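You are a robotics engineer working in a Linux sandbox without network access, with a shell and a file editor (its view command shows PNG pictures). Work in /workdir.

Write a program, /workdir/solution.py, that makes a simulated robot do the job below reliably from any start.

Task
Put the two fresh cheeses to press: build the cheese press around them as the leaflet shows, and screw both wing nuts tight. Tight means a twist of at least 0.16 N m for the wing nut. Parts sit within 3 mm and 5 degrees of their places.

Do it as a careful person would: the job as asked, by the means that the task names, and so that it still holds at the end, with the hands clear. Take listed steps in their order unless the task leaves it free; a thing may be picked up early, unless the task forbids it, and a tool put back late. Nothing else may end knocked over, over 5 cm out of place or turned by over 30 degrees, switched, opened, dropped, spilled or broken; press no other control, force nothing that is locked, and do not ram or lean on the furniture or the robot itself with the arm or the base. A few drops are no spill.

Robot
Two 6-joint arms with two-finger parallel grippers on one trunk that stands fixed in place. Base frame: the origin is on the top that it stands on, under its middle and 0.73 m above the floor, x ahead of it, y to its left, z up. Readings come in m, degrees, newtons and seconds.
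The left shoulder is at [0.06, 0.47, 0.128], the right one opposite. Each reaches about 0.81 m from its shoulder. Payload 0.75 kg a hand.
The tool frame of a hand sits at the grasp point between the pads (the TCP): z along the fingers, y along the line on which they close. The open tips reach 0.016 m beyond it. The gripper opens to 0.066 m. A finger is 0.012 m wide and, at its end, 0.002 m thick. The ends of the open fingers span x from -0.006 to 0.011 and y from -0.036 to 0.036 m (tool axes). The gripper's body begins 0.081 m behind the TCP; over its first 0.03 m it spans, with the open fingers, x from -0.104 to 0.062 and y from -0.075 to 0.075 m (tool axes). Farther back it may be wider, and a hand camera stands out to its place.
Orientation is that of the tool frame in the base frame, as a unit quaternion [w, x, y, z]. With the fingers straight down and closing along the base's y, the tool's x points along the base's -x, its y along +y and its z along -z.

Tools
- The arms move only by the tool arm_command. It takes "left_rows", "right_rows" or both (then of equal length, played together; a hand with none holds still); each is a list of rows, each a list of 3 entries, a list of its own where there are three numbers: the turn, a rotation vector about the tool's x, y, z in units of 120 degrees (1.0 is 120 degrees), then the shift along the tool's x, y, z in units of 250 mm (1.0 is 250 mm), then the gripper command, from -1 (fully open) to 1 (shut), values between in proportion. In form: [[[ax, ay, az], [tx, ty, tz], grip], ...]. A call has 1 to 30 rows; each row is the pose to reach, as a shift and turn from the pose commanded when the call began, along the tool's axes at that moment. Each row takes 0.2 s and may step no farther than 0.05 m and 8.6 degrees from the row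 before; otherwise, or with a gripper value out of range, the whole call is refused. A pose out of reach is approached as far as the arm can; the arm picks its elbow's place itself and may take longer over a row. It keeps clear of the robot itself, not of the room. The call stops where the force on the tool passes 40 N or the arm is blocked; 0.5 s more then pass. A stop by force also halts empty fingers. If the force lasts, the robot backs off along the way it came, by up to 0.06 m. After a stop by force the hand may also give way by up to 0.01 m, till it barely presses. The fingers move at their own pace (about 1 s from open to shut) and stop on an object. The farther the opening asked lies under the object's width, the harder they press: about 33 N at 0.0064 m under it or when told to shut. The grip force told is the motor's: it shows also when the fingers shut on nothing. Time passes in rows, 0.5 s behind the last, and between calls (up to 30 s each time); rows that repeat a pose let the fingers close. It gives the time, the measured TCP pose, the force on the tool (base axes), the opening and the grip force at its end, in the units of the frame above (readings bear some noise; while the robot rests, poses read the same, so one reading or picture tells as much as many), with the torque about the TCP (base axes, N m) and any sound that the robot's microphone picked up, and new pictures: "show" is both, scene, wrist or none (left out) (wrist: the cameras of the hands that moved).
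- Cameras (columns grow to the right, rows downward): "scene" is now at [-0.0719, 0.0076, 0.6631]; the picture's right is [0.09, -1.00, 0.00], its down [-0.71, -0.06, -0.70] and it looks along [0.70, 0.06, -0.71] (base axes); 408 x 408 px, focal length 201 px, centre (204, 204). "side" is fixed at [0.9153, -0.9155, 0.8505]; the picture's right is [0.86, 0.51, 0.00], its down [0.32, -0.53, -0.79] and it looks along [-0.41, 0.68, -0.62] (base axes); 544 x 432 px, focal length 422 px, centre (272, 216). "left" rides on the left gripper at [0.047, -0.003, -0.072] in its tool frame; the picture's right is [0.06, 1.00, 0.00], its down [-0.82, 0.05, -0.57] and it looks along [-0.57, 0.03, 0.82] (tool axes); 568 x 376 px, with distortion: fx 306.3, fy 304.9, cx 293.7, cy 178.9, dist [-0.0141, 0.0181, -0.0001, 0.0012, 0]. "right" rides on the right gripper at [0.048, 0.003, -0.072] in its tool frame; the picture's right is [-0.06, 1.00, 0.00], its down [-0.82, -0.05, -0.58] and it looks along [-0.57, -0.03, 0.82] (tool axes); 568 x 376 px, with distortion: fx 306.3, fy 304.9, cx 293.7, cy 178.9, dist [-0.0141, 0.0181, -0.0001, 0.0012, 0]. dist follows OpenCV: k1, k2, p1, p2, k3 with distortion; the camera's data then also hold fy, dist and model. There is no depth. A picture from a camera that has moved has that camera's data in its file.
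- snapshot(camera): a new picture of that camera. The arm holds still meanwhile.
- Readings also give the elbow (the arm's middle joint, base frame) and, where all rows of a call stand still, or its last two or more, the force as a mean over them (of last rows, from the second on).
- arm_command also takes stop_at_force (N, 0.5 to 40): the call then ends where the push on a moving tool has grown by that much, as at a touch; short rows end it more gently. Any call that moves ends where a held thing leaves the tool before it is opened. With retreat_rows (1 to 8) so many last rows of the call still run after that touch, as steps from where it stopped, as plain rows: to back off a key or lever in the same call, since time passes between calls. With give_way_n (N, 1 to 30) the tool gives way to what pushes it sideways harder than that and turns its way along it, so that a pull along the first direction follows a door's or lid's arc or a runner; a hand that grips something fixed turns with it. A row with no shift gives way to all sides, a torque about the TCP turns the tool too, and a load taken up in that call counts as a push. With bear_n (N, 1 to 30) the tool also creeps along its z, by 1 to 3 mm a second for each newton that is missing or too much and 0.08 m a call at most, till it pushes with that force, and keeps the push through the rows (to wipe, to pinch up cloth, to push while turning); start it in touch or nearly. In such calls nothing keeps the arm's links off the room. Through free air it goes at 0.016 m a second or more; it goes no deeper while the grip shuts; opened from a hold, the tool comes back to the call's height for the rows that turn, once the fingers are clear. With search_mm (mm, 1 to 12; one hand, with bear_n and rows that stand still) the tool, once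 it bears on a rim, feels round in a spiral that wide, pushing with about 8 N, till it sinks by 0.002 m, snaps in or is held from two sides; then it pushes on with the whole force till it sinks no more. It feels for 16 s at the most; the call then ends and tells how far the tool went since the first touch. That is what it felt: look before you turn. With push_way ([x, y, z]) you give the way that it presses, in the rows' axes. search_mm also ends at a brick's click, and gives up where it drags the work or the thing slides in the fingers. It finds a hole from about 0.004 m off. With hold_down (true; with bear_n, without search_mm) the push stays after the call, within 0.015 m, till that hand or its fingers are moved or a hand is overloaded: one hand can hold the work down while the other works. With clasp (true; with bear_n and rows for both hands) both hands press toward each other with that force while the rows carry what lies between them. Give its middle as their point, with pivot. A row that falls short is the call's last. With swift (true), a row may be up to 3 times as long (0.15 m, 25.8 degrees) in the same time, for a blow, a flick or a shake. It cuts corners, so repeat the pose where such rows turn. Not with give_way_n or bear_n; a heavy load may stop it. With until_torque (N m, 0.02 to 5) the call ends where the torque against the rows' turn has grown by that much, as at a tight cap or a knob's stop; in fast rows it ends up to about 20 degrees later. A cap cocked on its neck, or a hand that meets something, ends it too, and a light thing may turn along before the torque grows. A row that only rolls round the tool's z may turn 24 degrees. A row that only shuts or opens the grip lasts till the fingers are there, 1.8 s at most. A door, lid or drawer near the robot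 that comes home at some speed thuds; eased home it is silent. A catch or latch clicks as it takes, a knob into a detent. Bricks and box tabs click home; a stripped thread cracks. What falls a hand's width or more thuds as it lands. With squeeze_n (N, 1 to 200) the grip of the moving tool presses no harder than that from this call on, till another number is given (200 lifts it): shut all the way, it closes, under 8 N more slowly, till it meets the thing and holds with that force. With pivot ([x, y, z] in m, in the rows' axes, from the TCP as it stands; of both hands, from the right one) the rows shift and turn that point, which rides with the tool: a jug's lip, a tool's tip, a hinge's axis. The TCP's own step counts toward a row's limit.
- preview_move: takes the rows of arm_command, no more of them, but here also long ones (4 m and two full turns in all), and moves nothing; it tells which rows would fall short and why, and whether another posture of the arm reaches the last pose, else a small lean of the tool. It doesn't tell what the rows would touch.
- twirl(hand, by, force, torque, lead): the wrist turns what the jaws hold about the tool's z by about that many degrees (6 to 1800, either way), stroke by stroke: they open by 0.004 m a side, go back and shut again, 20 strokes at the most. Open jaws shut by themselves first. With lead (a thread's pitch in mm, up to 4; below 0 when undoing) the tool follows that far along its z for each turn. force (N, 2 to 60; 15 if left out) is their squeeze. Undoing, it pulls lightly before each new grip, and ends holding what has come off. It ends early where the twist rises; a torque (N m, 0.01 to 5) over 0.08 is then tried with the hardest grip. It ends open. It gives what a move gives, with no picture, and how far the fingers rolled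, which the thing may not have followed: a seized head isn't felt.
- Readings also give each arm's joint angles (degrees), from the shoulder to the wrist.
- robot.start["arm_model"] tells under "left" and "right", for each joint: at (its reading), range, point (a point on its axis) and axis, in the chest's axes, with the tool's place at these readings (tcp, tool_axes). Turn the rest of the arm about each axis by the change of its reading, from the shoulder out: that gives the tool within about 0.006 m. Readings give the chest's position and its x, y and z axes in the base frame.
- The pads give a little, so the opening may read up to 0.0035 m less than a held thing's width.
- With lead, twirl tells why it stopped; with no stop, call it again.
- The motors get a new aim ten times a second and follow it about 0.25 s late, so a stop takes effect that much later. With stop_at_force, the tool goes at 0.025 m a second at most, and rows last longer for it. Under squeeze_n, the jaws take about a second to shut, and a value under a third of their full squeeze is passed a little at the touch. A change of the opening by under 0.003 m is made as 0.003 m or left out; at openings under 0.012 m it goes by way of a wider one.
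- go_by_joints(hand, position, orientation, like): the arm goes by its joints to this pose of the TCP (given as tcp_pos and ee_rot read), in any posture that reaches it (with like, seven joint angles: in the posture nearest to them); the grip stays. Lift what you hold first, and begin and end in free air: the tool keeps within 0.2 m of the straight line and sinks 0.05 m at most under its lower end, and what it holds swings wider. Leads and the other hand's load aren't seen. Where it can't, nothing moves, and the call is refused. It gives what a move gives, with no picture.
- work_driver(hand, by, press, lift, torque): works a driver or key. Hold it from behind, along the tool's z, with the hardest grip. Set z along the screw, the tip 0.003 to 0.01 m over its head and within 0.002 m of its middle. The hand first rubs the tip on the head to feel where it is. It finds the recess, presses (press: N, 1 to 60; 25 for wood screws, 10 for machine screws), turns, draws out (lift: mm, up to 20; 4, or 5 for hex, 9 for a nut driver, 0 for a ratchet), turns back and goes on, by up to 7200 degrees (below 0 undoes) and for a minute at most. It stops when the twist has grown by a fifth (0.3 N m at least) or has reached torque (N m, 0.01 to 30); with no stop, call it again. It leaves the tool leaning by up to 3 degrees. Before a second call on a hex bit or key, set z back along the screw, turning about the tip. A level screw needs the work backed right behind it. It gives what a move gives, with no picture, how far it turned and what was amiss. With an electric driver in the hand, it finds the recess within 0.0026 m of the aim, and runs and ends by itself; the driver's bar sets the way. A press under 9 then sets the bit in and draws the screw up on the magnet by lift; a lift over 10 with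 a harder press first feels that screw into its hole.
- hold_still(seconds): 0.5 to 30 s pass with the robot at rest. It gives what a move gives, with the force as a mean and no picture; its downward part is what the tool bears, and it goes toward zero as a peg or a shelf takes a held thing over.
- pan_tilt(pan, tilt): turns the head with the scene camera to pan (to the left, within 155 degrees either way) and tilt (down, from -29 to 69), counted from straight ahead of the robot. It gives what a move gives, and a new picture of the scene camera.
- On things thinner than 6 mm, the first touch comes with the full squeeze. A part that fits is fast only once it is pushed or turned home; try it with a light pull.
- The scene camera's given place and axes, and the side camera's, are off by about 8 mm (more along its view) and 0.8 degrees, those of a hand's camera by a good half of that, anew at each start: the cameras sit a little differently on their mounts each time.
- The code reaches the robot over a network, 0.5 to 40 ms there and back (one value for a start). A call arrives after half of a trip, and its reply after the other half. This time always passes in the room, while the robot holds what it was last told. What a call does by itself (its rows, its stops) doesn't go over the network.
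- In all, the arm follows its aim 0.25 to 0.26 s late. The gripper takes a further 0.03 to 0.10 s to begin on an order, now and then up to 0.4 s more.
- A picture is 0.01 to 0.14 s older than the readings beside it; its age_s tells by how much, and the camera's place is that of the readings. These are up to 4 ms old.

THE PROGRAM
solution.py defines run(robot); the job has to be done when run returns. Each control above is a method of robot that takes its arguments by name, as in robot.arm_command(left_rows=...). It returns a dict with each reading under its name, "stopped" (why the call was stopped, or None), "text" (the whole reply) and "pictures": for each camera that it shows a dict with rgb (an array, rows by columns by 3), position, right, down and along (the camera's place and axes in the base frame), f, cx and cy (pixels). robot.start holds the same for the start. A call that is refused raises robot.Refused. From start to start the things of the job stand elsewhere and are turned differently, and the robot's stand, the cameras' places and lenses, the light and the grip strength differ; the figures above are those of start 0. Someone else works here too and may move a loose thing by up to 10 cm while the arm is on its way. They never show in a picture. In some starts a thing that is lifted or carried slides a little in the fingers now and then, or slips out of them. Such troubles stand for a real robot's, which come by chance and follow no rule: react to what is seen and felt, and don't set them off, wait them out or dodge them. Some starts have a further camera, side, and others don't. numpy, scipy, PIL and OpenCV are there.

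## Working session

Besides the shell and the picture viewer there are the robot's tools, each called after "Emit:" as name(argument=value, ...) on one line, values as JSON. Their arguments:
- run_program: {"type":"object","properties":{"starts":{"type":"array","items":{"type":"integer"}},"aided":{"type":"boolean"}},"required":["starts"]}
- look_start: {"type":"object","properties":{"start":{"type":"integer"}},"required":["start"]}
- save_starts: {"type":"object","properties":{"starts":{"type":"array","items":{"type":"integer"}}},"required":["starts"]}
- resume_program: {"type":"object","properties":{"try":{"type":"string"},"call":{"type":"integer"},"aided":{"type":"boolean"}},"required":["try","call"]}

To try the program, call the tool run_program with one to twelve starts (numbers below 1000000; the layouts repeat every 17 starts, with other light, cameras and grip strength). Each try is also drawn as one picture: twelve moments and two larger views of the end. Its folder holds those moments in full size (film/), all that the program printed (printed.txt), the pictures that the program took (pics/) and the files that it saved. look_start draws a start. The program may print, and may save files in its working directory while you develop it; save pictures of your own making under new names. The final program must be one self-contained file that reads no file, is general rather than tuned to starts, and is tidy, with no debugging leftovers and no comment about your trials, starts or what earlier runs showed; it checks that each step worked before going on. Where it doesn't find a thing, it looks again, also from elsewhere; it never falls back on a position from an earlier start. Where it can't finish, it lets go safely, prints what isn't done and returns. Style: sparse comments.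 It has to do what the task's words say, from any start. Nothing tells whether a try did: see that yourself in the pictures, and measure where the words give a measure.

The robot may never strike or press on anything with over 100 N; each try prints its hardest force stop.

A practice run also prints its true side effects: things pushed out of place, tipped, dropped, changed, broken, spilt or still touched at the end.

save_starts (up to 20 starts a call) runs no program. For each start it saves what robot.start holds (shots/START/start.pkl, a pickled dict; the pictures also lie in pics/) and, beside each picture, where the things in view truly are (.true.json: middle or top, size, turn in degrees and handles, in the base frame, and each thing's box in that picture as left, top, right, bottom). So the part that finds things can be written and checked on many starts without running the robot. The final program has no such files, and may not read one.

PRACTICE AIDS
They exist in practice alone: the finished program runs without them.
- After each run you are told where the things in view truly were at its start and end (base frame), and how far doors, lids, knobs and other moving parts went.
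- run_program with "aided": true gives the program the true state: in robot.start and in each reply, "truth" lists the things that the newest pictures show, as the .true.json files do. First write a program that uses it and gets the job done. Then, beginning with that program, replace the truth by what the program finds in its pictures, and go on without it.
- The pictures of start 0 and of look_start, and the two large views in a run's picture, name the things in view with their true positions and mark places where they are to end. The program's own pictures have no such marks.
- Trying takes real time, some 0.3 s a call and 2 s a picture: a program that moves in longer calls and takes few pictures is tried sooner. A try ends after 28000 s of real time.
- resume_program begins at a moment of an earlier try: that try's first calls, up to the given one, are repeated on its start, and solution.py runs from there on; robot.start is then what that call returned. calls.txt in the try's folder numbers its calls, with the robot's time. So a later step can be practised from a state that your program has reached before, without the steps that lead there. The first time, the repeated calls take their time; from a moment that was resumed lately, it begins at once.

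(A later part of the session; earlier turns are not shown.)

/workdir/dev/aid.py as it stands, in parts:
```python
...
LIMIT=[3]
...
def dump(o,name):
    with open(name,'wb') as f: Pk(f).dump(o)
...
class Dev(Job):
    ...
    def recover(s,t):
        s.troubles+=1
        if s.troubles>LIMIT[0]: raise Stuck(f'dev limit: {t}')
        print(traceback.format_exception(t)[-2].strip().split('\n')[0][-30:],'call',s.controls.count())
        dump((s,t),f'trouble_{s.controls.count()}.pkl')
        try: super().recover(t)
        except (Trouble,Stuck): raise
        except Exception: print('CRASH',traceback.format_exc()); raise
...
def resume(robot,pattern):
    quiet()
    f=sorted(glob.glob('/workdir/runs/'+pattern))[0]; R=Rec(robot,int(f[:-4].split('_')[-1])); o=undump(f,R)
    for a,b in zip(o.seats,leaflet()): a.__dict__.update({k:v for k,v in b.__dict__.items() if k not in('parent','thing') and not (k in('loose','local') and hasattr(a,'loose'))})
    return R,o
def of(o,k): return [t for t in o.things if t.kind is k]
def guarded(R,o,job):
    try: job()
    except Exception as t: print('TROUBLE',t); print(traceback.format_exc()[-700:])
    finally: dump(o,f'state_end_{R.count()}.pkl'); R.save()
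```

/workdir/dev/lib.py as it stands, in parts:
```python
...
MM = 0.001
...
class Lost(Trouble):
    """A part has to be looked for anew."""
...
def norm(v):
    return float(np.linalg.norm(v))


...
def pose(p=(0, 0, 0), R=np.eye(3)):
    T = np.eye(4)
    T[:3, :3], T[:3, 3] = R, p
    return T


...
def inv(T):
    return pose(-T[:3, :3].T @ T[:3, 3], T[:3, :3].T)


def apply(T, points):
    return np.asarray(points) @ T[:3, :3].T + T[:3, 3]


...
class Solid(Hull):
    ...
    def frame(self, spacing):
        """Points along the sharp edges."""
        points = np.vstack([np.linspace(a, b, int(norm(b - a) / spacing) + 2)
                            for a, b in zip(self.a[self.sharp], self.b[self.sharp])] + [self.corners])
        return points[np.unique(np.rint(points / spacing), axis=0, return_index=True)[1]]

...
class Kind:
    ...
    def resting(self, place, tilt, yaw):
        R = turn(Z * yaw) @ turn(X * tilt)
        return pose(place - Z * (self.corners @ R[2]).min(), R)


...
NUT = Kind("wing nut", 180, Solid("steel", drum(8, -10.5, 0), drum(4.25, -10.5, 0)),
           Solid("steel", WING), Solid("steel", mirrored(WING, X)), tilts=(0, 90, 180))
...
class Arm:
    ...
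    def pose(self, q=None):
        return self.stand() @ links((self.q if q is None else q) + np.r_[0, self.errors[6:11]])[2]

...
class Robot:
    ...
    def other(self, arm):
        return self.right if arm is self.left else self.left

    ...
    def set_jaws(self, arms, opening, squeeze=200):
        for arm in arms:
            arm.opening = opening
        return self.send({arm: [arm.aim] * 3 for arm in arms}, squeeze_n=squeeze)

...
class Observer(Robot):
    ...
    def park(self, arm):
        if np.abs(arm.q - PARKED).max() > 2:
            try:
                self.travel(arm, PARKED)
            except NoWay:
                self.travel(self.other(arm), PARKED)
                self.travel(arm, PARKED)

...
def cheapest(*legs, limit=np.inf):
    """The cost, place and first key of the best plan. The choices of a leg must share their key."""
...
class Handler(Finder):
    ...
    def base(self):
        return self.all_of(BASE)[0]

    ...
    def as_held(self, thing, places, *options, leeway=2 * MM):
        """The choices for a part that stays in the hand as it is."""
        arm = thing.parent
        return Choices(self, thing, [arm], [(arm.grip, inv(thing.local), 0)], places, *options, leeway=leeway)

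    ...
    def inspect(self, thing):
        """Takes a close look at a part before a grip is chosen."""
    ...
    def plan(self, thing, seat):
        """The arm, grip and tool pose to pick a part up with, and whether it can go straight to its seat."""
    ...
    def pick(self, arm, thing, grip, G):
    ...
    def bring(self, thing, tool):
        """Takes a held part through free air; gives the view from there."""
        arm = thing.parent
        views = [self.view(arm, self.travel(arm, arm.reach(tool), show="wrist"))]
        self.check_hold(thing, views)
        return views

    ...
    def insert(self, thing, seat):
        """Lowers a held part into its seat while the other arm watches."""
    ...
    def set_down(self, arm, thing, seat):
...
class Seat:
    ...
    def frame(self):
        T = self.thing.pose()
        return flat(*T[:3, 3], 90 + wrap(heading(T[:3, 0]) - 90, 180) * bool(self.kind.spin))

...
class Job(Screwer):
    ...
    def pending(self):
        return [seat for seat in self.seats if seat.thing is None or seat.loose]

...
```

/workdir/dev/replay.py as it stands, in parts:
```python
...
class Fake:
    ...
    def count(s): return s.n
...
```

```bash
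cd /workdir/runs/063_start177; ls pics | grep png | awk -F_ '$1>=380 && $1<=560' | tr '\n' ' '; cat pics/540_right.json; echo; cat > /workdir/dev/sheet.py <<'F'
import sys,glob,cv2,numpy as np,os
d,a,b=sys.argv[1],int(sys.argv[2]),int(sys.argv[3]); cols=int(sys.argv[4]) if len(sys.argv)>4 else 5
fs=[f for f in sorted(glob.glob(f'/workdir/runs/{d}/pics/*.png'),key=lambda f:int(os.path.basename(f).split('_')[0])) if a<=int(os.path.basename(f).split('_')[0])<=b]
w=1500//cols; ims=[]
for f in fs:
    im=cv2.resize(cv2.imread(f),(w,w*376//568),interpolation=cv2.INTER_AREA); cv2.putText(im,os.path.basename(f)[:-4],(3,14),0,.5,(0,255,255),1); ims.append(im)
while len(ims)%cols: ims.append(ims[0]*0)
cv2.imwrite('/workdir/dev/m.png',np.vstack([np.hstack(ims[i:i+cols]) for i in range(0,len(ims),cols)]))
F
python /workdir/dev/sheet.py 063_start177 512 581
```

```text
380_right.png 381_right.png 384_left.png 387_left.png 388_left.png 393_left.png 394_left.png 397_right.png 398_left.png 398_right.png 402_left.png 402_right.png 406_left.png 407_left.png 408_right.png 410_right.png 413_right.png 414_right.png 419_right.png 420_right.png 423_left.png 424_left.png 424_right.png 431_left.png 431_right.png 434_right.png 435_right.png 436_left.png 440_right.png 443_right.png 444_right.png 448_right.png 456_right.png 460_right.png 461_right.png 463_left.png 466_left.png 467_left.png 472_left.png 473_left.png 481_left.png 483_right.png 485_left.png 486_left.png 488_left.png 489_left.png 491_left.png 493_right.png 494_right.png 496_left.png 497_left.png 499_right.png 500_right.png 501_right.png 504_left.png 505_left.png 506_left.png 507_left.png 508_left.png 509_left.png 510_left.png 512_right.png 513_right.png 514_right.png 515_right.png 516_right.png 518_right.png 519_right.png 521_right.png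 524_right.png 525_right.png 530_right.png 533_right.png 537_right.png 538_right.png 540_right.png 542_right.png 543_right.png 547_right.png 549_right.png 553_right.png 554_right.png 556_left.png 558_left.png 559_left.png {"position": [0.2023, -0.3898, 0.1869], "right": [-0.968, 0.2504, 0.0154], "down": [0.2022, 0.7423, 0.639], "along": [0.1486, 0.6216, -0.7691], "f": 306.3, "cx": 293.7, "cy": 178.9, "fy": 304.9, "dist": [-0.0141, 0.0181, -0.0001, 0.0012, 0], "model": "radial", "age_s": 0.034}
```

View /workdir/dev/m.png

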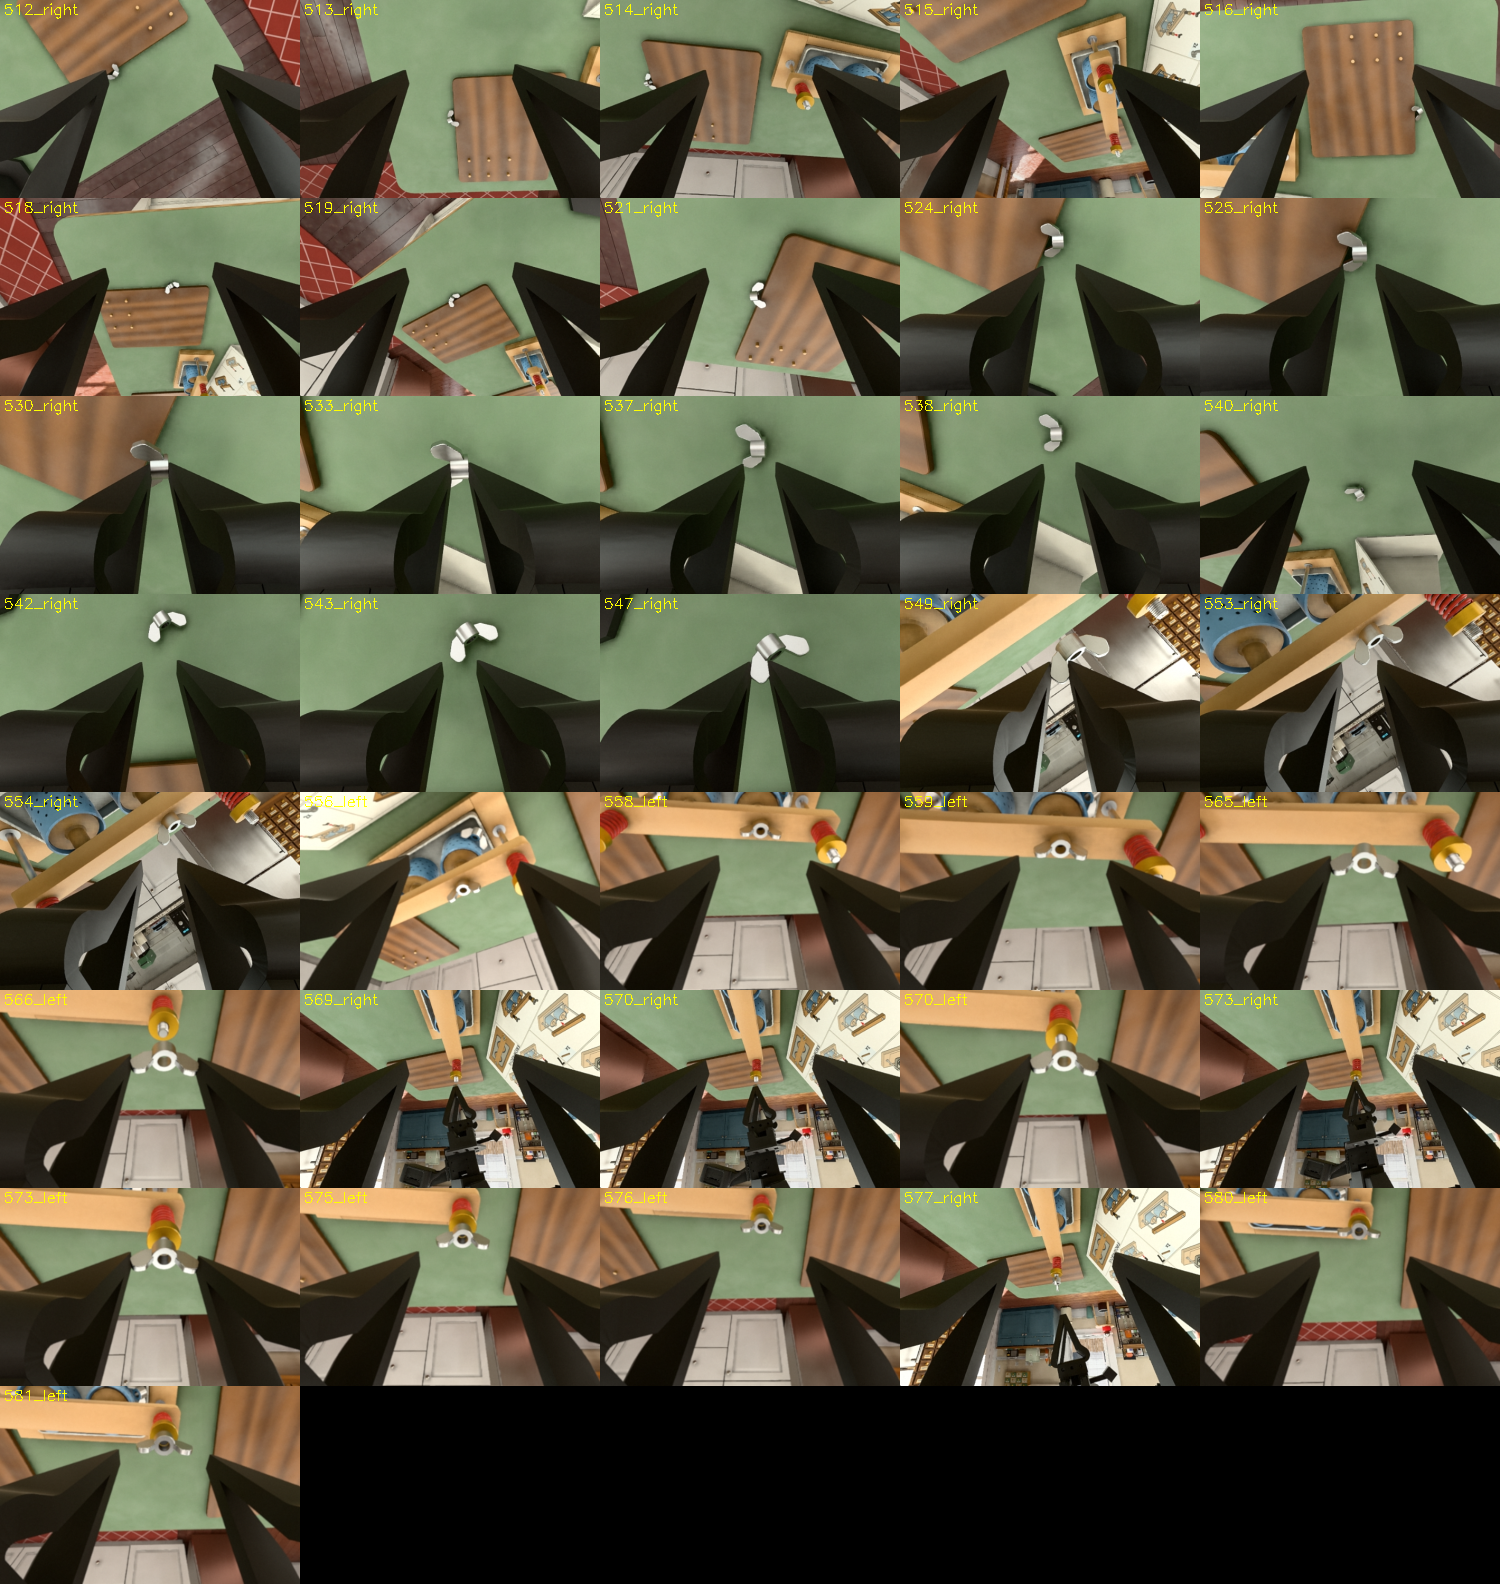

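```bash
cd /workdir/dev; python sheet.py 063_start177 431 504
```

```text
(no output)
```

View /workdir/dev/m.png

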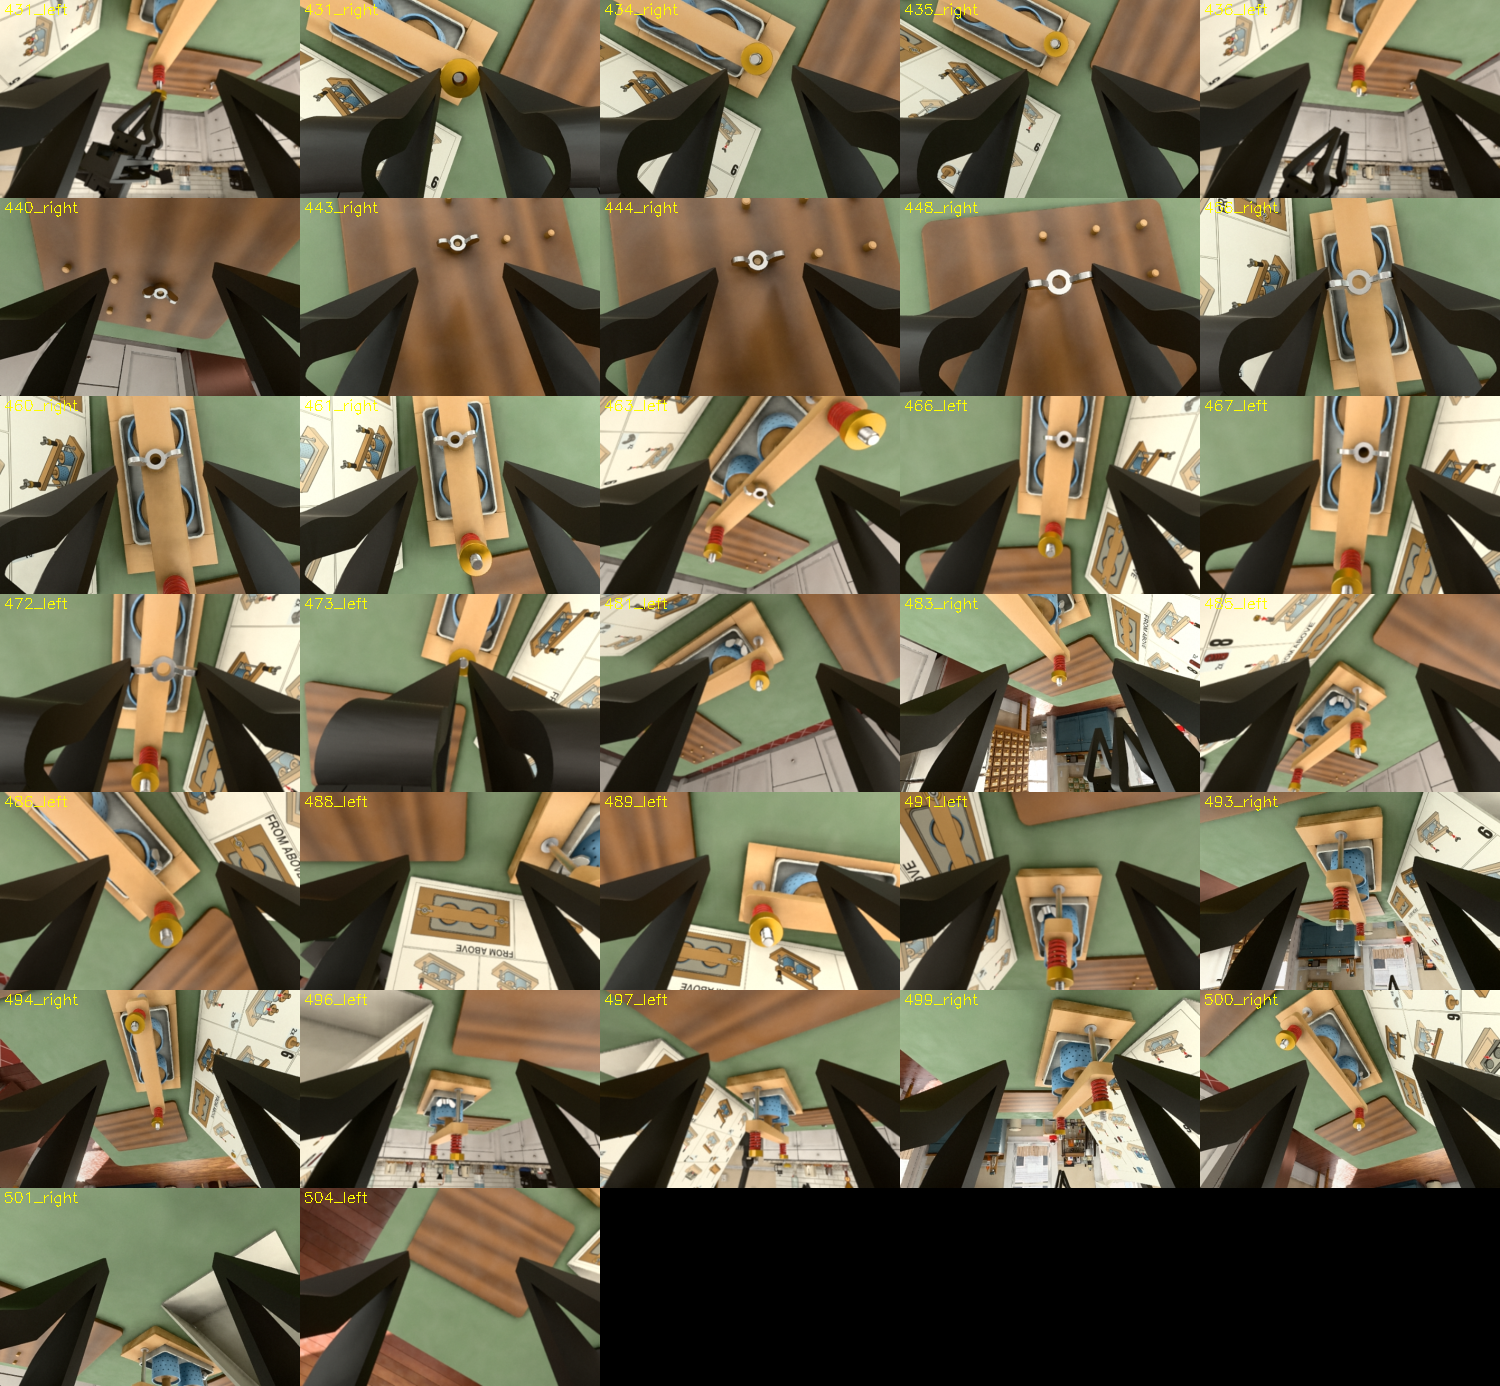

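```bash
cd /workdir/runs; ls -d */ | awk -F_ '{print $1}' | uniq -c | awk '{printf "%s:%s ",$2,$1}'; echo; for d in 04[5-9]_* 05* 06[0-2]*; do [ -f $d/notes.txt ] && awk -v d=$d '/^== /{k=$3; ph="start"} /picked/{ph="carry"} /hover/{ph="hover"} /confirm|set down/{ph="after"} /RECOVER/{if (p) print p, "??"; p=""; if ($0 ~ /left the|leaves|slip|lost/) p=d" "k" "ph} /verify/{if(p){print p,$0; p=""}} END{if(p)print p,"??"}' $d/notes.txt; done | cut -c1-120; cat 05*/notes.txt 06[0-2]*/notes.txt | grep RECOVER | sed 's/[0-9.]\+/N/g' | sort | uniq -c | sort -rn | head -30
```

```text
002:1 003:1 004:1 005:1 006:1 007:3 008:2 009:1 010:1 011:2 012:1 013:1 014:2 015:8 016:7 017:2 018:2 019:1 020:1 021:1 022:1 023:1 024:1 025:1 026:1 027:1 028:1 029:1 030:1 031:1 032:1 033:1 034:1 035:1 036:1 037:1 038:2 039:2 040:8 041:1 042:1 043:1 044:6 045:2 046:6 047:2 048:8 049:1 050:1 051:9 052:1 053:1 054:1 055:1 056:1 057:1 058:2 059:12 060:1 061:1 062:9 063:9 
045_start130 whey carry ??
045_start130 cheese start    verify 1.05 1.07 [518.9 205.3  24.9]
045_start130 bar carry    verify 1.06 0.99 [ 508.8 -201.    16.7]
048_start139 wing carry ??
048_start142 follower carry    verify 0.92 0.87 [429.9 257.   28.7]
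048_start142 follower carry    verify 0.84 0.7 [253.8 416.6  18.1]
048_start145 collar start    verify 1.05 0.92 [ 659.9 -287.2   16.5]
048_start145 collar start    verify 0.99 0.85 [ 525.  -369.3   15.9]
051_start141 spring carry    verify 0.72 0.74 [ 565.7 -457.3   20.6]
051_start141 wing carry ??
051_start143 wing hover    verify 0.93 0.85 [317.6  21.5   7.6]
051_start148 hoop start ??
051_start150 follower start    verify 0.92 0.93 [355.  435.3  22.4]
051_start150 wing carry    verify 0.71 0.78 [293.9  59.4  26. ]
059_start158 spring start    verify 0.18 0.4 [ 737.7 -540.    10. ]
059_start161 whey start    verify 0.81 0.85 [ 472.8 -295.7   19.5]
059_start161 cheese start    verify 1.06 0.97 [482.6 328.2  25.5]
059_start161 cheese carry    verify 1.08 0.95 [500.8 290.5  25.4]
059_start161 collar carry    verify 0.87 0.95 [ 480.3 -255.5   15.4]
059_start169 follower carry    verify 0.98 0.86 [449.3 182.2  17.2]
059_start169 wing start    verify 0.84 0.79 [ 528.  -243.9   17.9]
062_start166 follower carry    verify 0.87 0.85 [571.6 227.7  28.7]
062_start166 spring start    verify 1.0 1.05 [ 422.6 -476.2   23.9]
062_start168 collar carry    verify 1.14 1.05 [ 600.6 -337.2   15.1]
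062_start168 wing start    verify 0.76 0.74 [ 573. -510.    8.]
062_start170 cheese carry    verify 1.0 1.02 [544.6 190.8  14.8]
062_start170 cheese start    verify 1.09 1.06 [542.5 191.5  14.5]
     28    RECOVER a wing nut lies where no hand can get at it
     12    RECOVER a wing nut is not where it should be
     11    RECOVER stopped in row N (right hand): the held thing left the tool; the commanded pose is now the measured one
      8    RECOVER stopped in row N (left hand): the held thing left the tool; the commanded pose is now the measured one
      5    RECOVER a follower is not where it should be
      3    RECOVER the collar cannot be put in as it is held
      3    RECOVER a hoop is not where it should be
      2    RECOVER the spring is not in its seat
      2    RECOVER the spring has moved
      2    RECOVER the spring cannot be put in as it is held
      2    RECOVER the bar does not go in
      2    RECOVER a place is out of reach
      2    RECOVER a collar is not where it should be
      1    RECOVER the wing nut cannot be put in as it is held
      1    RECOVER the base has not reached its place
      1    RECOVER the bar has moved
      1    RECOVER an arm has not arrived
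      1    RECOVER a spring is not where it should be
      1    RECOVER a move was refused (row N steps farther than a row can; nothing moved)
      1    RECOVER a cheese is not where it should be
```

```bash
cd /workdir/runs; for d in 048_start139 051_start141 051_start150; do echo "#### $d"; awk '/^== /{k=$3} k=="wing"' $d/notes.txt | grep -n -A14 "left the tool" | cut -c1-130 | head -40; done; ls 062_start165 062_start172 | tr '\n' ' '
```

```text
#### 048_start139
16:   ! 393 stopped in row 5 (right hand): the held thing left the tool; the commanded pose is now the measured one []
17-dev/lib.py", line 940, in send call 393
18:   RECOVER stopped in row 5 (right hand): the held thing left the tool; the commanded pose is now the measured one
19-      base [69.9 54.5 71.2 15.2]
20-   in seat? 0.6 0.51
21-      base [72.5 51.6 81.3 14.2]
22-   confirm 0.62 0.64 aside 0.6 height -0.2 [ 0.5  0.3 -0.2  0.  -0.1  0.6] [ 0.6  0.3 -0.4  0.4 -1.5  0.9]
23-== 13 wing nut call 405
24-   approach 0.76 [-0.1  0.2  0.  -0.   0.   0. ]
25-   approach 0.70 [-0.1  0.3  0.  -0.   0.1  0.1]
26-   stroke 122 [5.]
27-   z 168.0 merit 0.75 0.01 [ 0.9  1.4 -0.6 -0.1 -0.2  0.3]
28-   stroke 179 [4.]
29-   z 167.3 merit 0.74 0.01 [-0.2  0.8 -0.4  0.2 -0.3  0.9]
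30-   stroke 179 [0.]
31-   z 166.7 merit 0.75 0.01 [ 1.   0.6 -0.8 -0.2 -0.4  1.4]
32-   stroke 180 [5.]
#### 051_start141
14:   ! 424 stopped in row 5 (right hand): the held thing left the tool; the commanded pose is now the measured one []
15-dev/lib.py", line 944, in send call 424
16:   RECOVER stopped in row 5 (right hand): the held thing left the tool; the commanded pose is now the measured one
17-      base [81.2 47.2 64.4 16. ]
18-   in seat? 0.61 0.53
19-      base [84.  45.8 71.9 14.3]
20-   confirm 0.59 0.59 aside 0.7 height -0.1 [-0.7  0.2 -0.1 -0.  -0.  -0.8] [-0.7  0.2 -0.1 -0.2 -0.2 -0.9]
21-== 13 wing nut call 433
22-   approach 0.71 [-0.  -0.2  0.  -0.  -0.   0.3]
23-   approach 0.68 [-0.1  0.   0.1 -0.  -0.1  0.4]
24-   stroke 161 [2.]
25-   z 168.6 merit 0.76 0.04 [ 0.3  1.1 -0.6  0.4 -0.   0.7]
26-   stroke 179 [1.]
27-   z 168.0 merit 0.74 0.04 [-0.4  0.6 -2.4  0.3 -0.   1.7]
28-   stroke 181 [-1.  5.]
29-   z 167.6 merit 0.75 0.04 [ 1.3  0.8  1.6 -0.  -0.1  0.9]
30-   stroke 179 [4.]
#### 051_start150
71:   ! 623 stopped in row 22 (right hand): the held thing left the tool; the commanded pose is now the measured one []
72-dev/lib.py", line 944, in send call 623
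73:   RECOVER stopped in row 22 (right hand): the held thing left the tool; the commanded pose is now the measured one
74-      base [88.3 13.7 82.6 47.6]
75-   in seat? 0.23 0.2
76-   candidate wing nut [294.   59.6  25.8] 30.04 0.71 0.47 0.82
77-   verify 0.71 0.78 [293.9  59.4  26. ]
78-== 14 wing nut call 637
79-   inspect 0.58 1
80-   direct inf False
81-ev/lib.py", line 1619, in plan call 638
82-   RECOVER a wing nut lies where no hand can get at it
83-   candidate wing nut [370.2 132.4 119.9] 0.3 0.26 0.22 0.32
84-   candidate wing nut [368.8  25.4 122.3] 177.2 0.54 0.06 0.53
85-   candidate wing nut [360.1  45.5 119.6] 4.53 0.31 -0.01 0.28
86-   candidate wing nut [352.4 -11.6 123.5] 0.63 0.56 0.19 0.55
87-   candidate wing nut [313.6 -30.4  30. ] 89.98 0.24 0.13 0.28
062_start165: calls.txt film film.png log.pkl notes.txt pics printed.txt solution.py state_0_2.pkl state_0_20.pkl state_0_39.pkl state_10_308.pkl state_11_342.pkl state_12_370.pkl state_13_393.pkl state_13_417.pkl state_14_517.pkl state_14_543.pkl state_1_61.pkl state_2_93.pkl state_3_117.pkl state_4_142.pkl state_5_167.pkl state_6_191.pkl state_7_215.pkl state_8_237.pkl state_9_277.pkl state_end_673.pkl  062_start172: calls.txt film film.png log.pkl notes.txt pics printed.txt solution.py state_0_2.pkl state_0_20.pkl state_10_318.pkl state_11_354.pkl state_12_380.pkl state_13_405.pkl state_13_425.pkl state_13_450.pkl state_14_568.pkl state_14_591.pkl state_1_41.pkl state_2_96.pkl state_3_125.pkl state_4_147.pkl state_5_174.pkl state_6_200.pkl state_7_224.pkl state_8_250.pkl state_9_286.pkl state_end_721.pkl 
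```

```bash
cd /workdir/dev; sed -n '/^class Fit/,$p' src/e_view.py; cat dv.py | head -80; cat rec.py
```

```text
class Fit:
    """The pose near T, within its doubt, at which a model best fits the edges in some views."""

    def __init__(self, views, kind, T, doubt, scenery):
        self.kind, self.merit, self.contrast, self.share = kind, 0.0, 0.0, 0.0
        self.pose = hunt(views, kind, T, doubt, scenery)
        # The seventh unknown is how far bright or dark outlines seem to swell, in pixels.
        prior = block_diag(np.linalg.inv(doubt + np.eye(6) * 1e-6), 1 / 0.2 ** 2)
        for reach in (4, 3, 2, 2):
            traces = traces_of(views, kind, self.pose, scenery)
            if not traces:
                return
            offset, strength = np.hstack([t.view.nearest_edges(t.pixels, t.normals, reach)
                                          for t in traces])
            J = np.vstack([np.c_[np.einsum("ni,nij->nj", t.normals, t.flow), t.rim] for t in traces])
            expected = np.concatenate([t.weight for t in traces])
            found = expected * np.clip((strength - 2.5) / 8, 0, 1)
            step, pull = np.zeros(7), prior @ np.r_[step_to(self.pose, T), 0]
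            for width in (1, 0.7, 0.5, 0.35, 0.35):
                weight = found / (1 + ((offset - J @ step) / (width * reach)) ** 2) ** 2 / 0.5 ** 2
                H, b = J.T @ (J * weight[:, None]), J.T @ (weight * offset)
                step = np.linalg.solve(H + prior, b + pull)
            anchor, self.pose = self.pose, nudged(self.pose, step[:6])
        self.merit = found @ np.exp(-(offset - J @ step) ** 2) / expected.sum()
        self.contrast = np.mean([t.contrasts(step[None, :6], 1) for t in traces])
        self.share = max(t.share for t in traces)
        cov = np.linalg.inv(H + np.diag([1e-4] * 6 + [prior[6, 6]]))
        self.anchor, self.step, self.cov = anchor, (cov @ b)[:6], cov[:6, :6]

    def score(self):
        return self.merit + 0.3 * self.contrast


from lib import *
import pickle,json,glob,rec,time
from mont import mont
KN={'cheese press base':BASE,'whey pan':PAN,'press bar':BAR,'cheese hoop':HOOP,'fresh cheese':CHEESE,'cheese follower':FOLLOWER,'press spring':SPRING,'spring collar':COLLAR,'wing nut':NUT,'cheese hoop board':TRAY,'press bar board':TRAY}
def tpose(t):
    c=list(t['centre']); k=KN[t['name']]
    if k is BASE: c[2]=0
    if k is TRAY: c[2]=.005
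    return flat(*c,t['yaw'])
def truths(log):
    th={}
    for l in log:
        for t in l['r'].get('truth') or []:
            if t['name'] in KN: th[(t['name'],round(t['centre'][0],2),round(t['centre'][1],2))]=t
    return list(th.values())
def draw(view,items,S=2,scenery=None):
    im=cv2.resize(view.rgb,None,fx=S,fy=S,interpolation=cv2.INTER_CUBIC)
    for i,(k,T) in enumerate(items):
        t=Trace(view,k,T,[o for j,o in enumerate(items) if j!=i] if scenery is None else scenery)
        for p,r in zip(t.pixels,t.rim): cv2.circle(im,tuple(np.round((p+.5)*S-.5).astype(int)),0 if S<2 else 1,(255,0,255) if r else (0,0,255),-1)
    return im
import pickle,numpy as np
np.set_printoptions(suppress=True,linewidth=200,precision=2)
class Rec:
    """logging wrapper round the robot"""
    def __init__(s,robot,first=0):
        s.first=first
        s.robot=robot; s.start=robot.start; s.Refused=robot.Refused; s.log=[dict(kind='start',kw={},r=robot.start)]; s.tag=''
    def __getattr__(s,name):
        def call(**kw):
            r=getattr(s.robot,name)(**kw); s.log.append(dict(kind=name,kw=kw,r=r,tag=s.tag))
            extra=[l for l in r['text'].split('\n') if not l.startswith(('time','left_','right_','chest','head pan','stops so far')) and 'joints allow' not in l and l!='taken']
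            if extra or r['stopped']: print('   !',s.count(),r['stopped'],[e for e in extra if not r['stopped'] or r['stopped'] not in e])
            return r
        return call
    def count(s): return s.first+len(s.log)-1
    def save(s,**k): pickle.dump(dict(log=s.log,first=s.first,**k),open('log.pkl','wb'))
```

```bash
cd /workdir/runs; for d in 059* 062*; do awk -v d=${d:9} '/^== /{k=$3} /direct/{dc=$2} /staged/{sc=$2} /set down/{gsub(/[][]/," "); if (k ~ /spring|collar|wing/) printf "%s %s(%s/%s) %d,%d,%d; ", d,k,dc,sc,$4,$5,$6} END{print ""}' $d/notes.txt; done | cut -c1-330
```

```text
155 wing(12.69/8.59) 359,20,120; 
156 collar(3.22/) 391,23,115; 
157 wing(inf/8.2) 384,-336,17; 

159 wing(inf/4.79) 288,-480,7; 159 wing(inf/4.41) 480,-240,16; 159 wing(inf/4.23) 283,-424,10; 159 wing(inf/5.25) 288,-432,7; 159 wing(inf/4.69) 288,-431,10; 159 wing(inf/6.13) 336,-480,8; 159 wing(inf/5.1) 432,-240,16; 159 wing(inf/5.65) 624,-432,7; 159 wing(inf/8.08) 240,-480,7; 159 wing(inf/6.57) 284,-439,10; 159 wing(inf/5.5
160 collar(10.72/3.3) 400,31,115; 160 wing(5.93/3.3) 400,31,120; 160 wing(inf/10.04) 384,-432,9; 
161 collar(11.3/3.6) 410,19,114; 161 wing(14.01/9.33) 480,-336,20; 
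162 collar(10.32/3.64) 419,9,115; 

164 wing(inf/12.72) 432,-432,17; 
167 wing(inf/10.61) 384,-480,9; 
169 collar(10.86/3.47) 411,29,115; 169 wing(inf/4.13) 528,-336,17; 169 wing(inf/16.68) 336,-384,10; 169 wing(inf/4.65) 279,-432,10; 169 wing(inf/3.94) 432,-192,16; 169 wing(inf/4.12) 279,-432,10; 169 wing(inf/3.97) 432,-192,16; 169 wing(inf/4.35) 288,-480,7; 169 wing(inf/4.44) 287,-431,10; 169 wing(inf/4.28) 432,-192,16; 169 win

166 wing(17.53/10.22) 240,-480,10; 166 wing(inf/19.33) 480,-336,18; 

170 spring(6.4/4.4) 387,116,125; 170 collar(13.29/3.26) 380,76,114; 
171 wing(11.16/7.4) 368,89,120; 171 wing(13.84/7.96) 528,-336,17; 
172 wing(12.86/8.68) 360,24,120; 
173 collar(3.05/) 389,20,115; 
174 wing(inf/8.01) 384,-336,17; 
175 wing(inf/10.43) 336,-240,8; 
```

```bash
cd /workdir/dev; cat > drop.py <<'F'
from aid import *
NOOKS=[(72,32),(-72,32),(72,-32),(-72,-32),(0,34),(0,-34),(60,30),(-60,-30),(-60,30),(60,-30)]
def drop(o,thing,seat,spot,z=0.125):
    o.inspect(thing)
    arm,grip,G,straight=o.plan(thing,seat)
    o.park(o.other(arm)); o.pick(arm,thing,grip,G)
    rng=np.random.default_rng(abs(spot[0]*7+spot[1]))
    for zz in (z,z+.02,z+.04,z+.07):
        P=apply(o.seats[0].frame(),[spot[0]*MM,spot[1]*MM,zz])
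        poses=[thing.kind.resting(P,t,y) for t in (0,25,60,90) for y in range(0,360,30)]
        c=o.as_held(thing,[poses])
        if cheapest([c])[2] is not None: break
    else:
        o.set_down(arm,thing,seat); return False
    o.bring(thing,c.pose(0,0)@inv(thing.local))
    o.set_jaws([arm],grip.opening)
    print('DROPPED',spot,zz,'call',o.controls.count())
    return True
def truth(o):
    seen={}
    for l in o.controls.log[-30:]:
        for t in l['r'].get('truth') or []:
            if t['name']=='wing nut': seen[tuple(np.round(t['centre'],3))]=t['yaw']
    return [(np.round(apply(inv(o.seats[0].frame()),c)/MM),y) for c,y in seen.items()]
def trial(o,spots,kind=NUT):
    seat=o.pending()[0]
    for spot in spots:
        cands=[t for t in of(o,kind) if not t.lost and t.parent is None and not getattr(t,'dead',0)]
        if not cands: break
        thing=min(cands,key=lambda t:norm((t.pose()-o.base.pose())[:3,3]))
        trouble=None
        for k in range(4):
            try:
                if trouble: o.recover(trouble)
                if thing.lost: break
                if drop(o,thing,seat,spot):
                    trouble=Lost(thing); o.troubles=0
                    c=time.process_time(); o.recover(trouble); print('RESULT lost',thing.lost,np.round(apply(inv(o.seats[0].frame()),thing.pose()[:3,3])/MM),'cpu %.0f'%(time.process_time()-c),'truth',truth(o)[-3:])
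                    dump(o,f'found_{o.controls.count()}.pkl')
                    break
            except Trouble as t: trouble=t; print('TROUBLE',t)
        else: thing.dead=1; print('DEAD')
        if thing.lost: thing.lost=False; thing.dead=1; o.things.remove(thing)
F
cat > ../solution.py <<'F'
import sys; sys.path.insert(0,'/workdir/dev')
from drop import *
def run(robot):
    LIMIT[0]=14
    R,o=resume(robot,'062_start172/state_13_405*'); guarded(R,o,lambda:trial(o,NOOKS))
F
```

```text
(no output)
```

Emit:
resume_program(try="062_start172", call=405, aided=true)

```text
start 172: the program ran to its end; ended at 1059 s after 15 calls; force stops 0; side effects: none; picture: runs/064_start172/film.png
truly, at the start (base frame, m): cheese press base middle [0.438, -0.075, 0.08], turned 152.0 degrees; whey pan middle [0.381, -0.461, 0.019], turned 37.0 degrees; press bar middle [0.468, -0.271, 0.019], turned -173.0 degrees; cheese hoop middle [0.636, 0.146, 0.03], turned -47.0 degrees; fresh cheese middle [0.458, 0.164, 0.025], turned -54.0 degrees; cheese follower middle [0.404, 0.264, 0.028], turned 169.0 degrees; press spring middle [0.591, -0.482, 0.01], turned -175.0 degrees; spring collar middle [0.569, -0.377, 0.015], turned 95.0 degrees; cheese hoop middle [0.602, 0.257, 0.034], turned -129.0 degrees; fresh cheese middle [0.483, 0.289, 0.025], turned 161.0 degrees; cheese follower middle [0.426, 0.368, 0.028], turned 107.0 degrees; press spring middle [0.522, -0.431, 0.025], turned 95.0 degrees; spring collar middle [0.517, -0.382, 0.015], turned 95.0 degrees; wing nut middle [0.565, -0.325, 0.021], turned 95.0 degrees; wing nut middle [0.377, -0.333, 0.018], turned -47.0 degrees; leaflet middle [0.169, -0.1, 0.133], turned 92.0 degrees
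truly, at the end (base frame, m): cheese press base middle [0.359, -0.015, 0.08], turned 90.0 degrees; whey pan middle [0.359, -0.015, 0.027], turned -90.0 degrees; press bar middle [0.359, -0.015, 0.101], turned -90.0 degrees; cheese hoop middle [0.359, -0.055, 0.046], turned -117.0 degrees; fresh cheese middle [0.36, -0.055, 0.041], turned 18.0 degrees; cheese follower middle [0.358, -0.055, 0.074], turned 27.0 degrees; press spring middle [0.36, -0.117, 0.125], turned -60.0 degrees; spring collar middle [0.359, -0.117, 0.145], turned 142.0 degrees; cheese hoop middle [0.36, 0.025, 0.046], turned -118.0 degrees; fresh cheese middle [0.361, 0.023, 0.041], turned 179.0 degrees; cheese follower middle [0.361, 0.025, 0.074], turned -154.0 degrees; press spring middle [0.361, 0.086, 0.125], turned -137.0 degrees; spring collar middle [0.36, 0.086, 0.145], turned -150.0 degrees; wing nut middle [0.565, -0.325, 0.021], turned 95.0 degrees; wing nut middle [0.326, 0.053, 0.035], turned 84.0 degrees; leaflet middle [0.169, -0.1, 0.133], turned 92.0 degrees
```

```bash
cd /workdir/runs; d=$(ls -d 064*); grep -E "DROPPED|RESULT|TROUBLE|DEAD|RECOVER|verify|rough|CRASH|Error" $d/notes.txt | cut -c1-220; ls $d
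```

```text
DROPPED (72, 32) 0.125 call 420
TROUBLE list index out of range
    c=time.process_time(); o.recover(trouble); print('RESULT lost',thing.lost,np.round(apply(inv(o.seats[0].frame()),thing.pose()[:3,3])/MM),'cpu %.0f'%(time.process_time()-c),'truth',truth(o)[-3:])
IndexError: list index out of range
calls.txt
film
film.png
log.pkl
notes.txt
pics
printed.txt
solution.py
state_end_420.pkl
```

```bash
cd /workdir/dev; sed -i "s/        print(traceback.format_exception(t)\[-2\].strip().split('\\\\n')\[0\]\[-30:\],'call',s.controls.count())/        print((['']+traceback.format_exception(t))[-2].strip().split('\\\\n')[0][-30:],'call',s.controls.count())/" aid.py; grep -n format_exception aid.py
```

```text
23:        print((['']+traceback.format_exception(t))[-2].strip().split('\n')[0][-30:],'call',s.controls.count())
```

Emit:
resume_program(try="062_start172", call=405, aided=true)

```text
start 172: the program ran to its end; ended at 1801 s after 193 calls; force stops 0; side effects: none; picture: runs/065_start172/film.png
truly, at the start (base frame, m): cheese press base middle [0.438, -0.075, 0.08], turned 152.0 degrees; whey pan middle [0.381, -0.461, 0.019], turned 37.0 degrees; press bar middle [0.468, -0.271, 0.019], turned -173.0 degrees; cheese hoop middle [0.636, 0.146, 0.03], turned -47.0 degrees; fresh cheese middle [0.458, 0.164, 0.025], turned -54.0 degrees; cheese follower middle [0.404, 0.264, 0.028], turned 169.0 degrees; press spring middle [0.591, -0.482, 0.01], turned -175.0 degrees; spring collar middle [0.569, -0.377, 0.015], turned 95.0 degrees; cheese hoop middle [0.602, 0.257, 0.034], turned -129.0 degrees; fresh cheese middle [0.483, 0.289, 0.025], turned 161.0 degrees; cheese follower middle [0.426, 0.368, 0.028], turned 107.0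 degrees; press spring middle [0.522, -0.431, 0.025], turned 95.0 degrees; spring collar middle [0.517, -0.382, 0.015], turned 95.0 degrees; wing nut middle [0.565, -0.325, 0.021], turned 95.0 degrees; wing nut middle [0.377, -0.333, 0.018], turned -47.0 degrees; leaflet middle [0.169, -0.1, 0.133], turned 92.0 degrees
truly, at the end (base frame, m): cheese press base middle [0.36, -0.015, 0.08], turned 90.0 degrees; whey pan middle [0.36, -0.014, 0.027], turned -90.0 degrees; press bar middle [0.36, -0.014, 0.101], turned -90.0 degrees; cheese hoop middle [0.36, -0.054, 0.046], turned -112.0 degrees; cheese follower middle [0.36, -0.054, 0.074], turned 27.0 degrees; press spring middle [0.361, -0.116, 0.125], turned -60.0 degrees; spring collar middle [0.36, -0.117, 0.145], turned 142.0 degrees; cheese hoop middle [0.361, 0.025, 0.046], turned -118.0 degrees; cheese follower middle [0.362, 0.025, 0.074], turned -154.0 degrees; press spring middle [0.361, 0.086, 0.125], turned -137.0 degrees; spring collar middle [0.361, 0.086, 0.145], turned -150.0 degrees; wing nut middle [0.327, -0.027, 0.032], turned -102.0 degrees; wing nut middle [0.338, -0.085, 0.033], turned -16.0 degrees; press bar board middle [0.445, -0.348, 0.009], turned 95.0 degrees; cheese hoop board middle [0.484, 0.263, 0.005], turned 93.0 degrees; leaflet middle [0.169, -0.1, 0.133], turned 92.0 degrees
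```

```bash
cd /workdir/runs; d=$(ls -d 065*); grep -E "DROPPED|RESULT|TROUBLE|DEAD|RECOVER|verify|rough|CRASH|Error" $d/notes.txt | cut -c1-220; ls $d | tr '\n' ' '
```

```text
DROPPED (72, 32) 0.125 call 422
   RECOVER a wing nut is not where it should be
   verify 0.95 0.66 [238.7 105.7   6.7]
RESULT lost False [121. 122.   7.] cpu 12 truth [(array([-120.,  -25.,  178.]), 37.0), (array([ 77.,  38., 131.]), 90.0), (array([98., 40., 36.]), 73.0)]
TROUBLE a wing nut lies where no hand can get at it
   RECOVER a wing nut lies where no hand can get at it
   verify 0.5 0.5 [255.6 -10.3  10.3]
   verify 0.78 0.7 [321.9  81.4  36. ]
DROPPED (-72, 32) 0.125 call 458
   RECOVER a wing nut is not where it should be
   verify 0.81 0.76 [334.4 -83.4  34. ]
RESULT lost False [-67.  25.  34.] cpu 10 truth [(array([99., 42., 76.]), 73.0), (array([-72.,  35., 139.]), 29.0), (array([-66.,  26.,  34.]), -25.0)]
   rough 0 right 6.97 12.97
TROUBLE a wing nut is not where it should be
   RECOVER a wing nut is not where it should be
   verify 0.95 0.79 [ 256.1 -138.5    7.2]
TROUBLE a wing nut is not where it should be
   RECOVER a wing nut is not where it should be
   verify 0.55 0.38 [ 256.2 -239.6    7.3]
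   verify 1.17 0.66 [ 256.  -115.9    6.6]
TROUBLE a wing nut lies where no hand can get at it
   RECOVER a wing nut lies where no hand can get at it
   verify 0.65 0.58 [ 255.6 -122.8    7.7]
TROUBLE a wing nut lies where no hand can get at it
DEAD
DROPPED (-72, -32) 0.125 call 528
   RECOVER a wing nut is not where it should be
   verify 1.0 0.82 [ 453.8 -112.9    7.6]
RESULT lost False [-96. -94.   7.] cpu 7 truth [(array([-309., -207.,   64.]), 95.0), (array([-69., -28., 138.]), 120.0), (array([-95., -93.,   7.]), -117.0)]
DROPPED (0, 34) 0.125 call 554
   RECOVER a wing nut is not where it should be
   verify 0.57 0.57 [372.2  64.5  26.7]
RESULT lost True [ -1.  34. 132.] cpu 95 truth [(array([-11.,  33.,  32.]), -102.0), (array([-69.,  22.,  33.]), -16.0)]
calls.txt film film.png found_431.pkl found_466.pkl found_538.pkl found_598.pkl log.pkl notes.txt pics printed.txt solution.py state_end_598.pkl trouble_422.pkl trouble_432.pkl trouble_458.pkl trouble_480.pkl trouble_492.pkl trouble_508.pkl trouble_528.pkl trouble_554.pkl 
```

```bash
cd /workdir/dev; export OMP_NUM_THREADS=1 OPENBLAS_NUM_THREADS=1; python show.py "065*:found_431:423-431" "065*:trouble_492:481-491" "065*:found_466:459-466"; grep -n "candidate" ../runs/065*/notes.txt | head -40
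```

```text
14:   candidate wing nut [263.1 -52.4  10.6] 0.04 0.44 0.42 0.5
15:   candidate wing nut [401.6  54.8  30.2] 0.11 0.43 0.56 0.59
16:   candidate wing nut [279.4 -20.5   8. ] 90.02 0.09 -0.02 0.08
17:   candidate wing nut [250.7  94.    6.6] 79.6 0.76 0.46 0.73
25:   candidate wing nut [247.9 102.5   6.2] 60.07 0.48 0.68 0.53
26:   candidate wing nut [248.7  69.7   5.4] 87.31 0.44 0.58 0.44
27:   candidate wing nut [255.7 -10.2  10.4] 0.06 0.6 0.71 0.61
28:   candidate wing nut [258.2  21.3  12.8] 17.24 0.48 0.52 0.53
29:   candidate wing nut [249.4 102.9   7.8] 36.85 0.47 0.68 0.54
31:   candidate wing nut [322.3  81.8  33.8] 40.24 0.65 0.36 0.72
44:   candidate wing nut [251.3 -48.1   6.4] 88.98 0.68 0.64 0.7
45:   candidate wing nut [ 253.1 -108.2    4.3] 78.58 0.51 0.63 0.5
46:   candidate wing nut [334.9 -83.4  33.6] 11.33 0.7 0.24 0.74
58:   candidate wing nut [250.7 -43.2   7. ] 89.85 0.42 0.52 0.39
59:   candidate wing nut [252.5 -18.9  10.9] 38.19 0.52 0.46 0.35
60:   candidate wing nut [ 256.6 -144.6    8.8] 79.22 0.76 0.66 0.7
66:   candidate wing nut [ 255.8 -120.9    8.1] 89.57 0.47 0.52 0.5
67:   candidate wing nut [250.2 -30.9   7.7] 90.01 0.46 0.42 0.42
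68:   candidate wing nut [338.6 -94.1  25.4] 89.49 0.47 0.2 0.5
69:   candidate wing nut [ 259.  -232.6    8.1] 87.36 0.57 0.49 0.55
70:   candidate wing nut [318.3 -26.2  27.3] 15.3 0.47 0.15 0.46
72:   candidate wing nut [255.5 -24.7   8.4] 21.02 0.55 0.65 0.53
73:   candidate wing nut [ 255.9 -116.1    5.8] 87.08 0.88 0.8 1.0
81:   candidate wing nut [255.5 -21.9   6. ] 21.38 0.66 0.16 0.49
82:   candidate wing nut [329.6 -93.5  27.7] 0.16 0.32 0.29 0.41
83:   candidate wing nut [ 255.8 -130.6    6.9] 86.61 0.91 0.76 1.01
100:   candidate wing nut [ 453.7 -112.9    7.7] 121.41 0.62 0.59 0.76
115:   candidate wing nut [367.  -70.4  68. ] 8.66 0.38 0.0 0.28
116:   candidate wing nut [374.3  61.   59. ] 46.78 0.64 -0.08 0.59
117:   candidate wing nut [360.2  45.6 120. ] 179.96 0.18 0.06 0.19
118:   candidate wing nut [365.  -20.2  66.6] 39.79 0.46 -0.12 0.39
119:   candidate wing nut [322.8  37.9  32.8] 165.54 0.37 0.47 0.48
121:   candidate wing nut [359.5 -94.1 120.8] 179.94 0.4 0.07 0.42
122:   candidate wing nut [359.5  43.7 120.7] 179.7 0.14 0.08 0.17
123:   candidate wing nut [360.8  83.5 120.2] 0.09 0.39 -0.04 0.38
124:   candidate wing nut [384.6 -29.7 117.5] 89.53 0.14 0.08 0.17
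125:   candidate wing nut [343.8  26.7 119.4] 0.33 0.16 0.08 0.18
126:   candidate wing nut [343.  -35.4 119.3] 0.32 0.14 0.05 0.15
127:   candidate wing nut [ 358.4 -116.4  119.9] 2.04 0.36 -0.09 0.3
128:   candidate wing nut [419.1  83.8  31.8] 179.81 0.14 0.02 0.15
```

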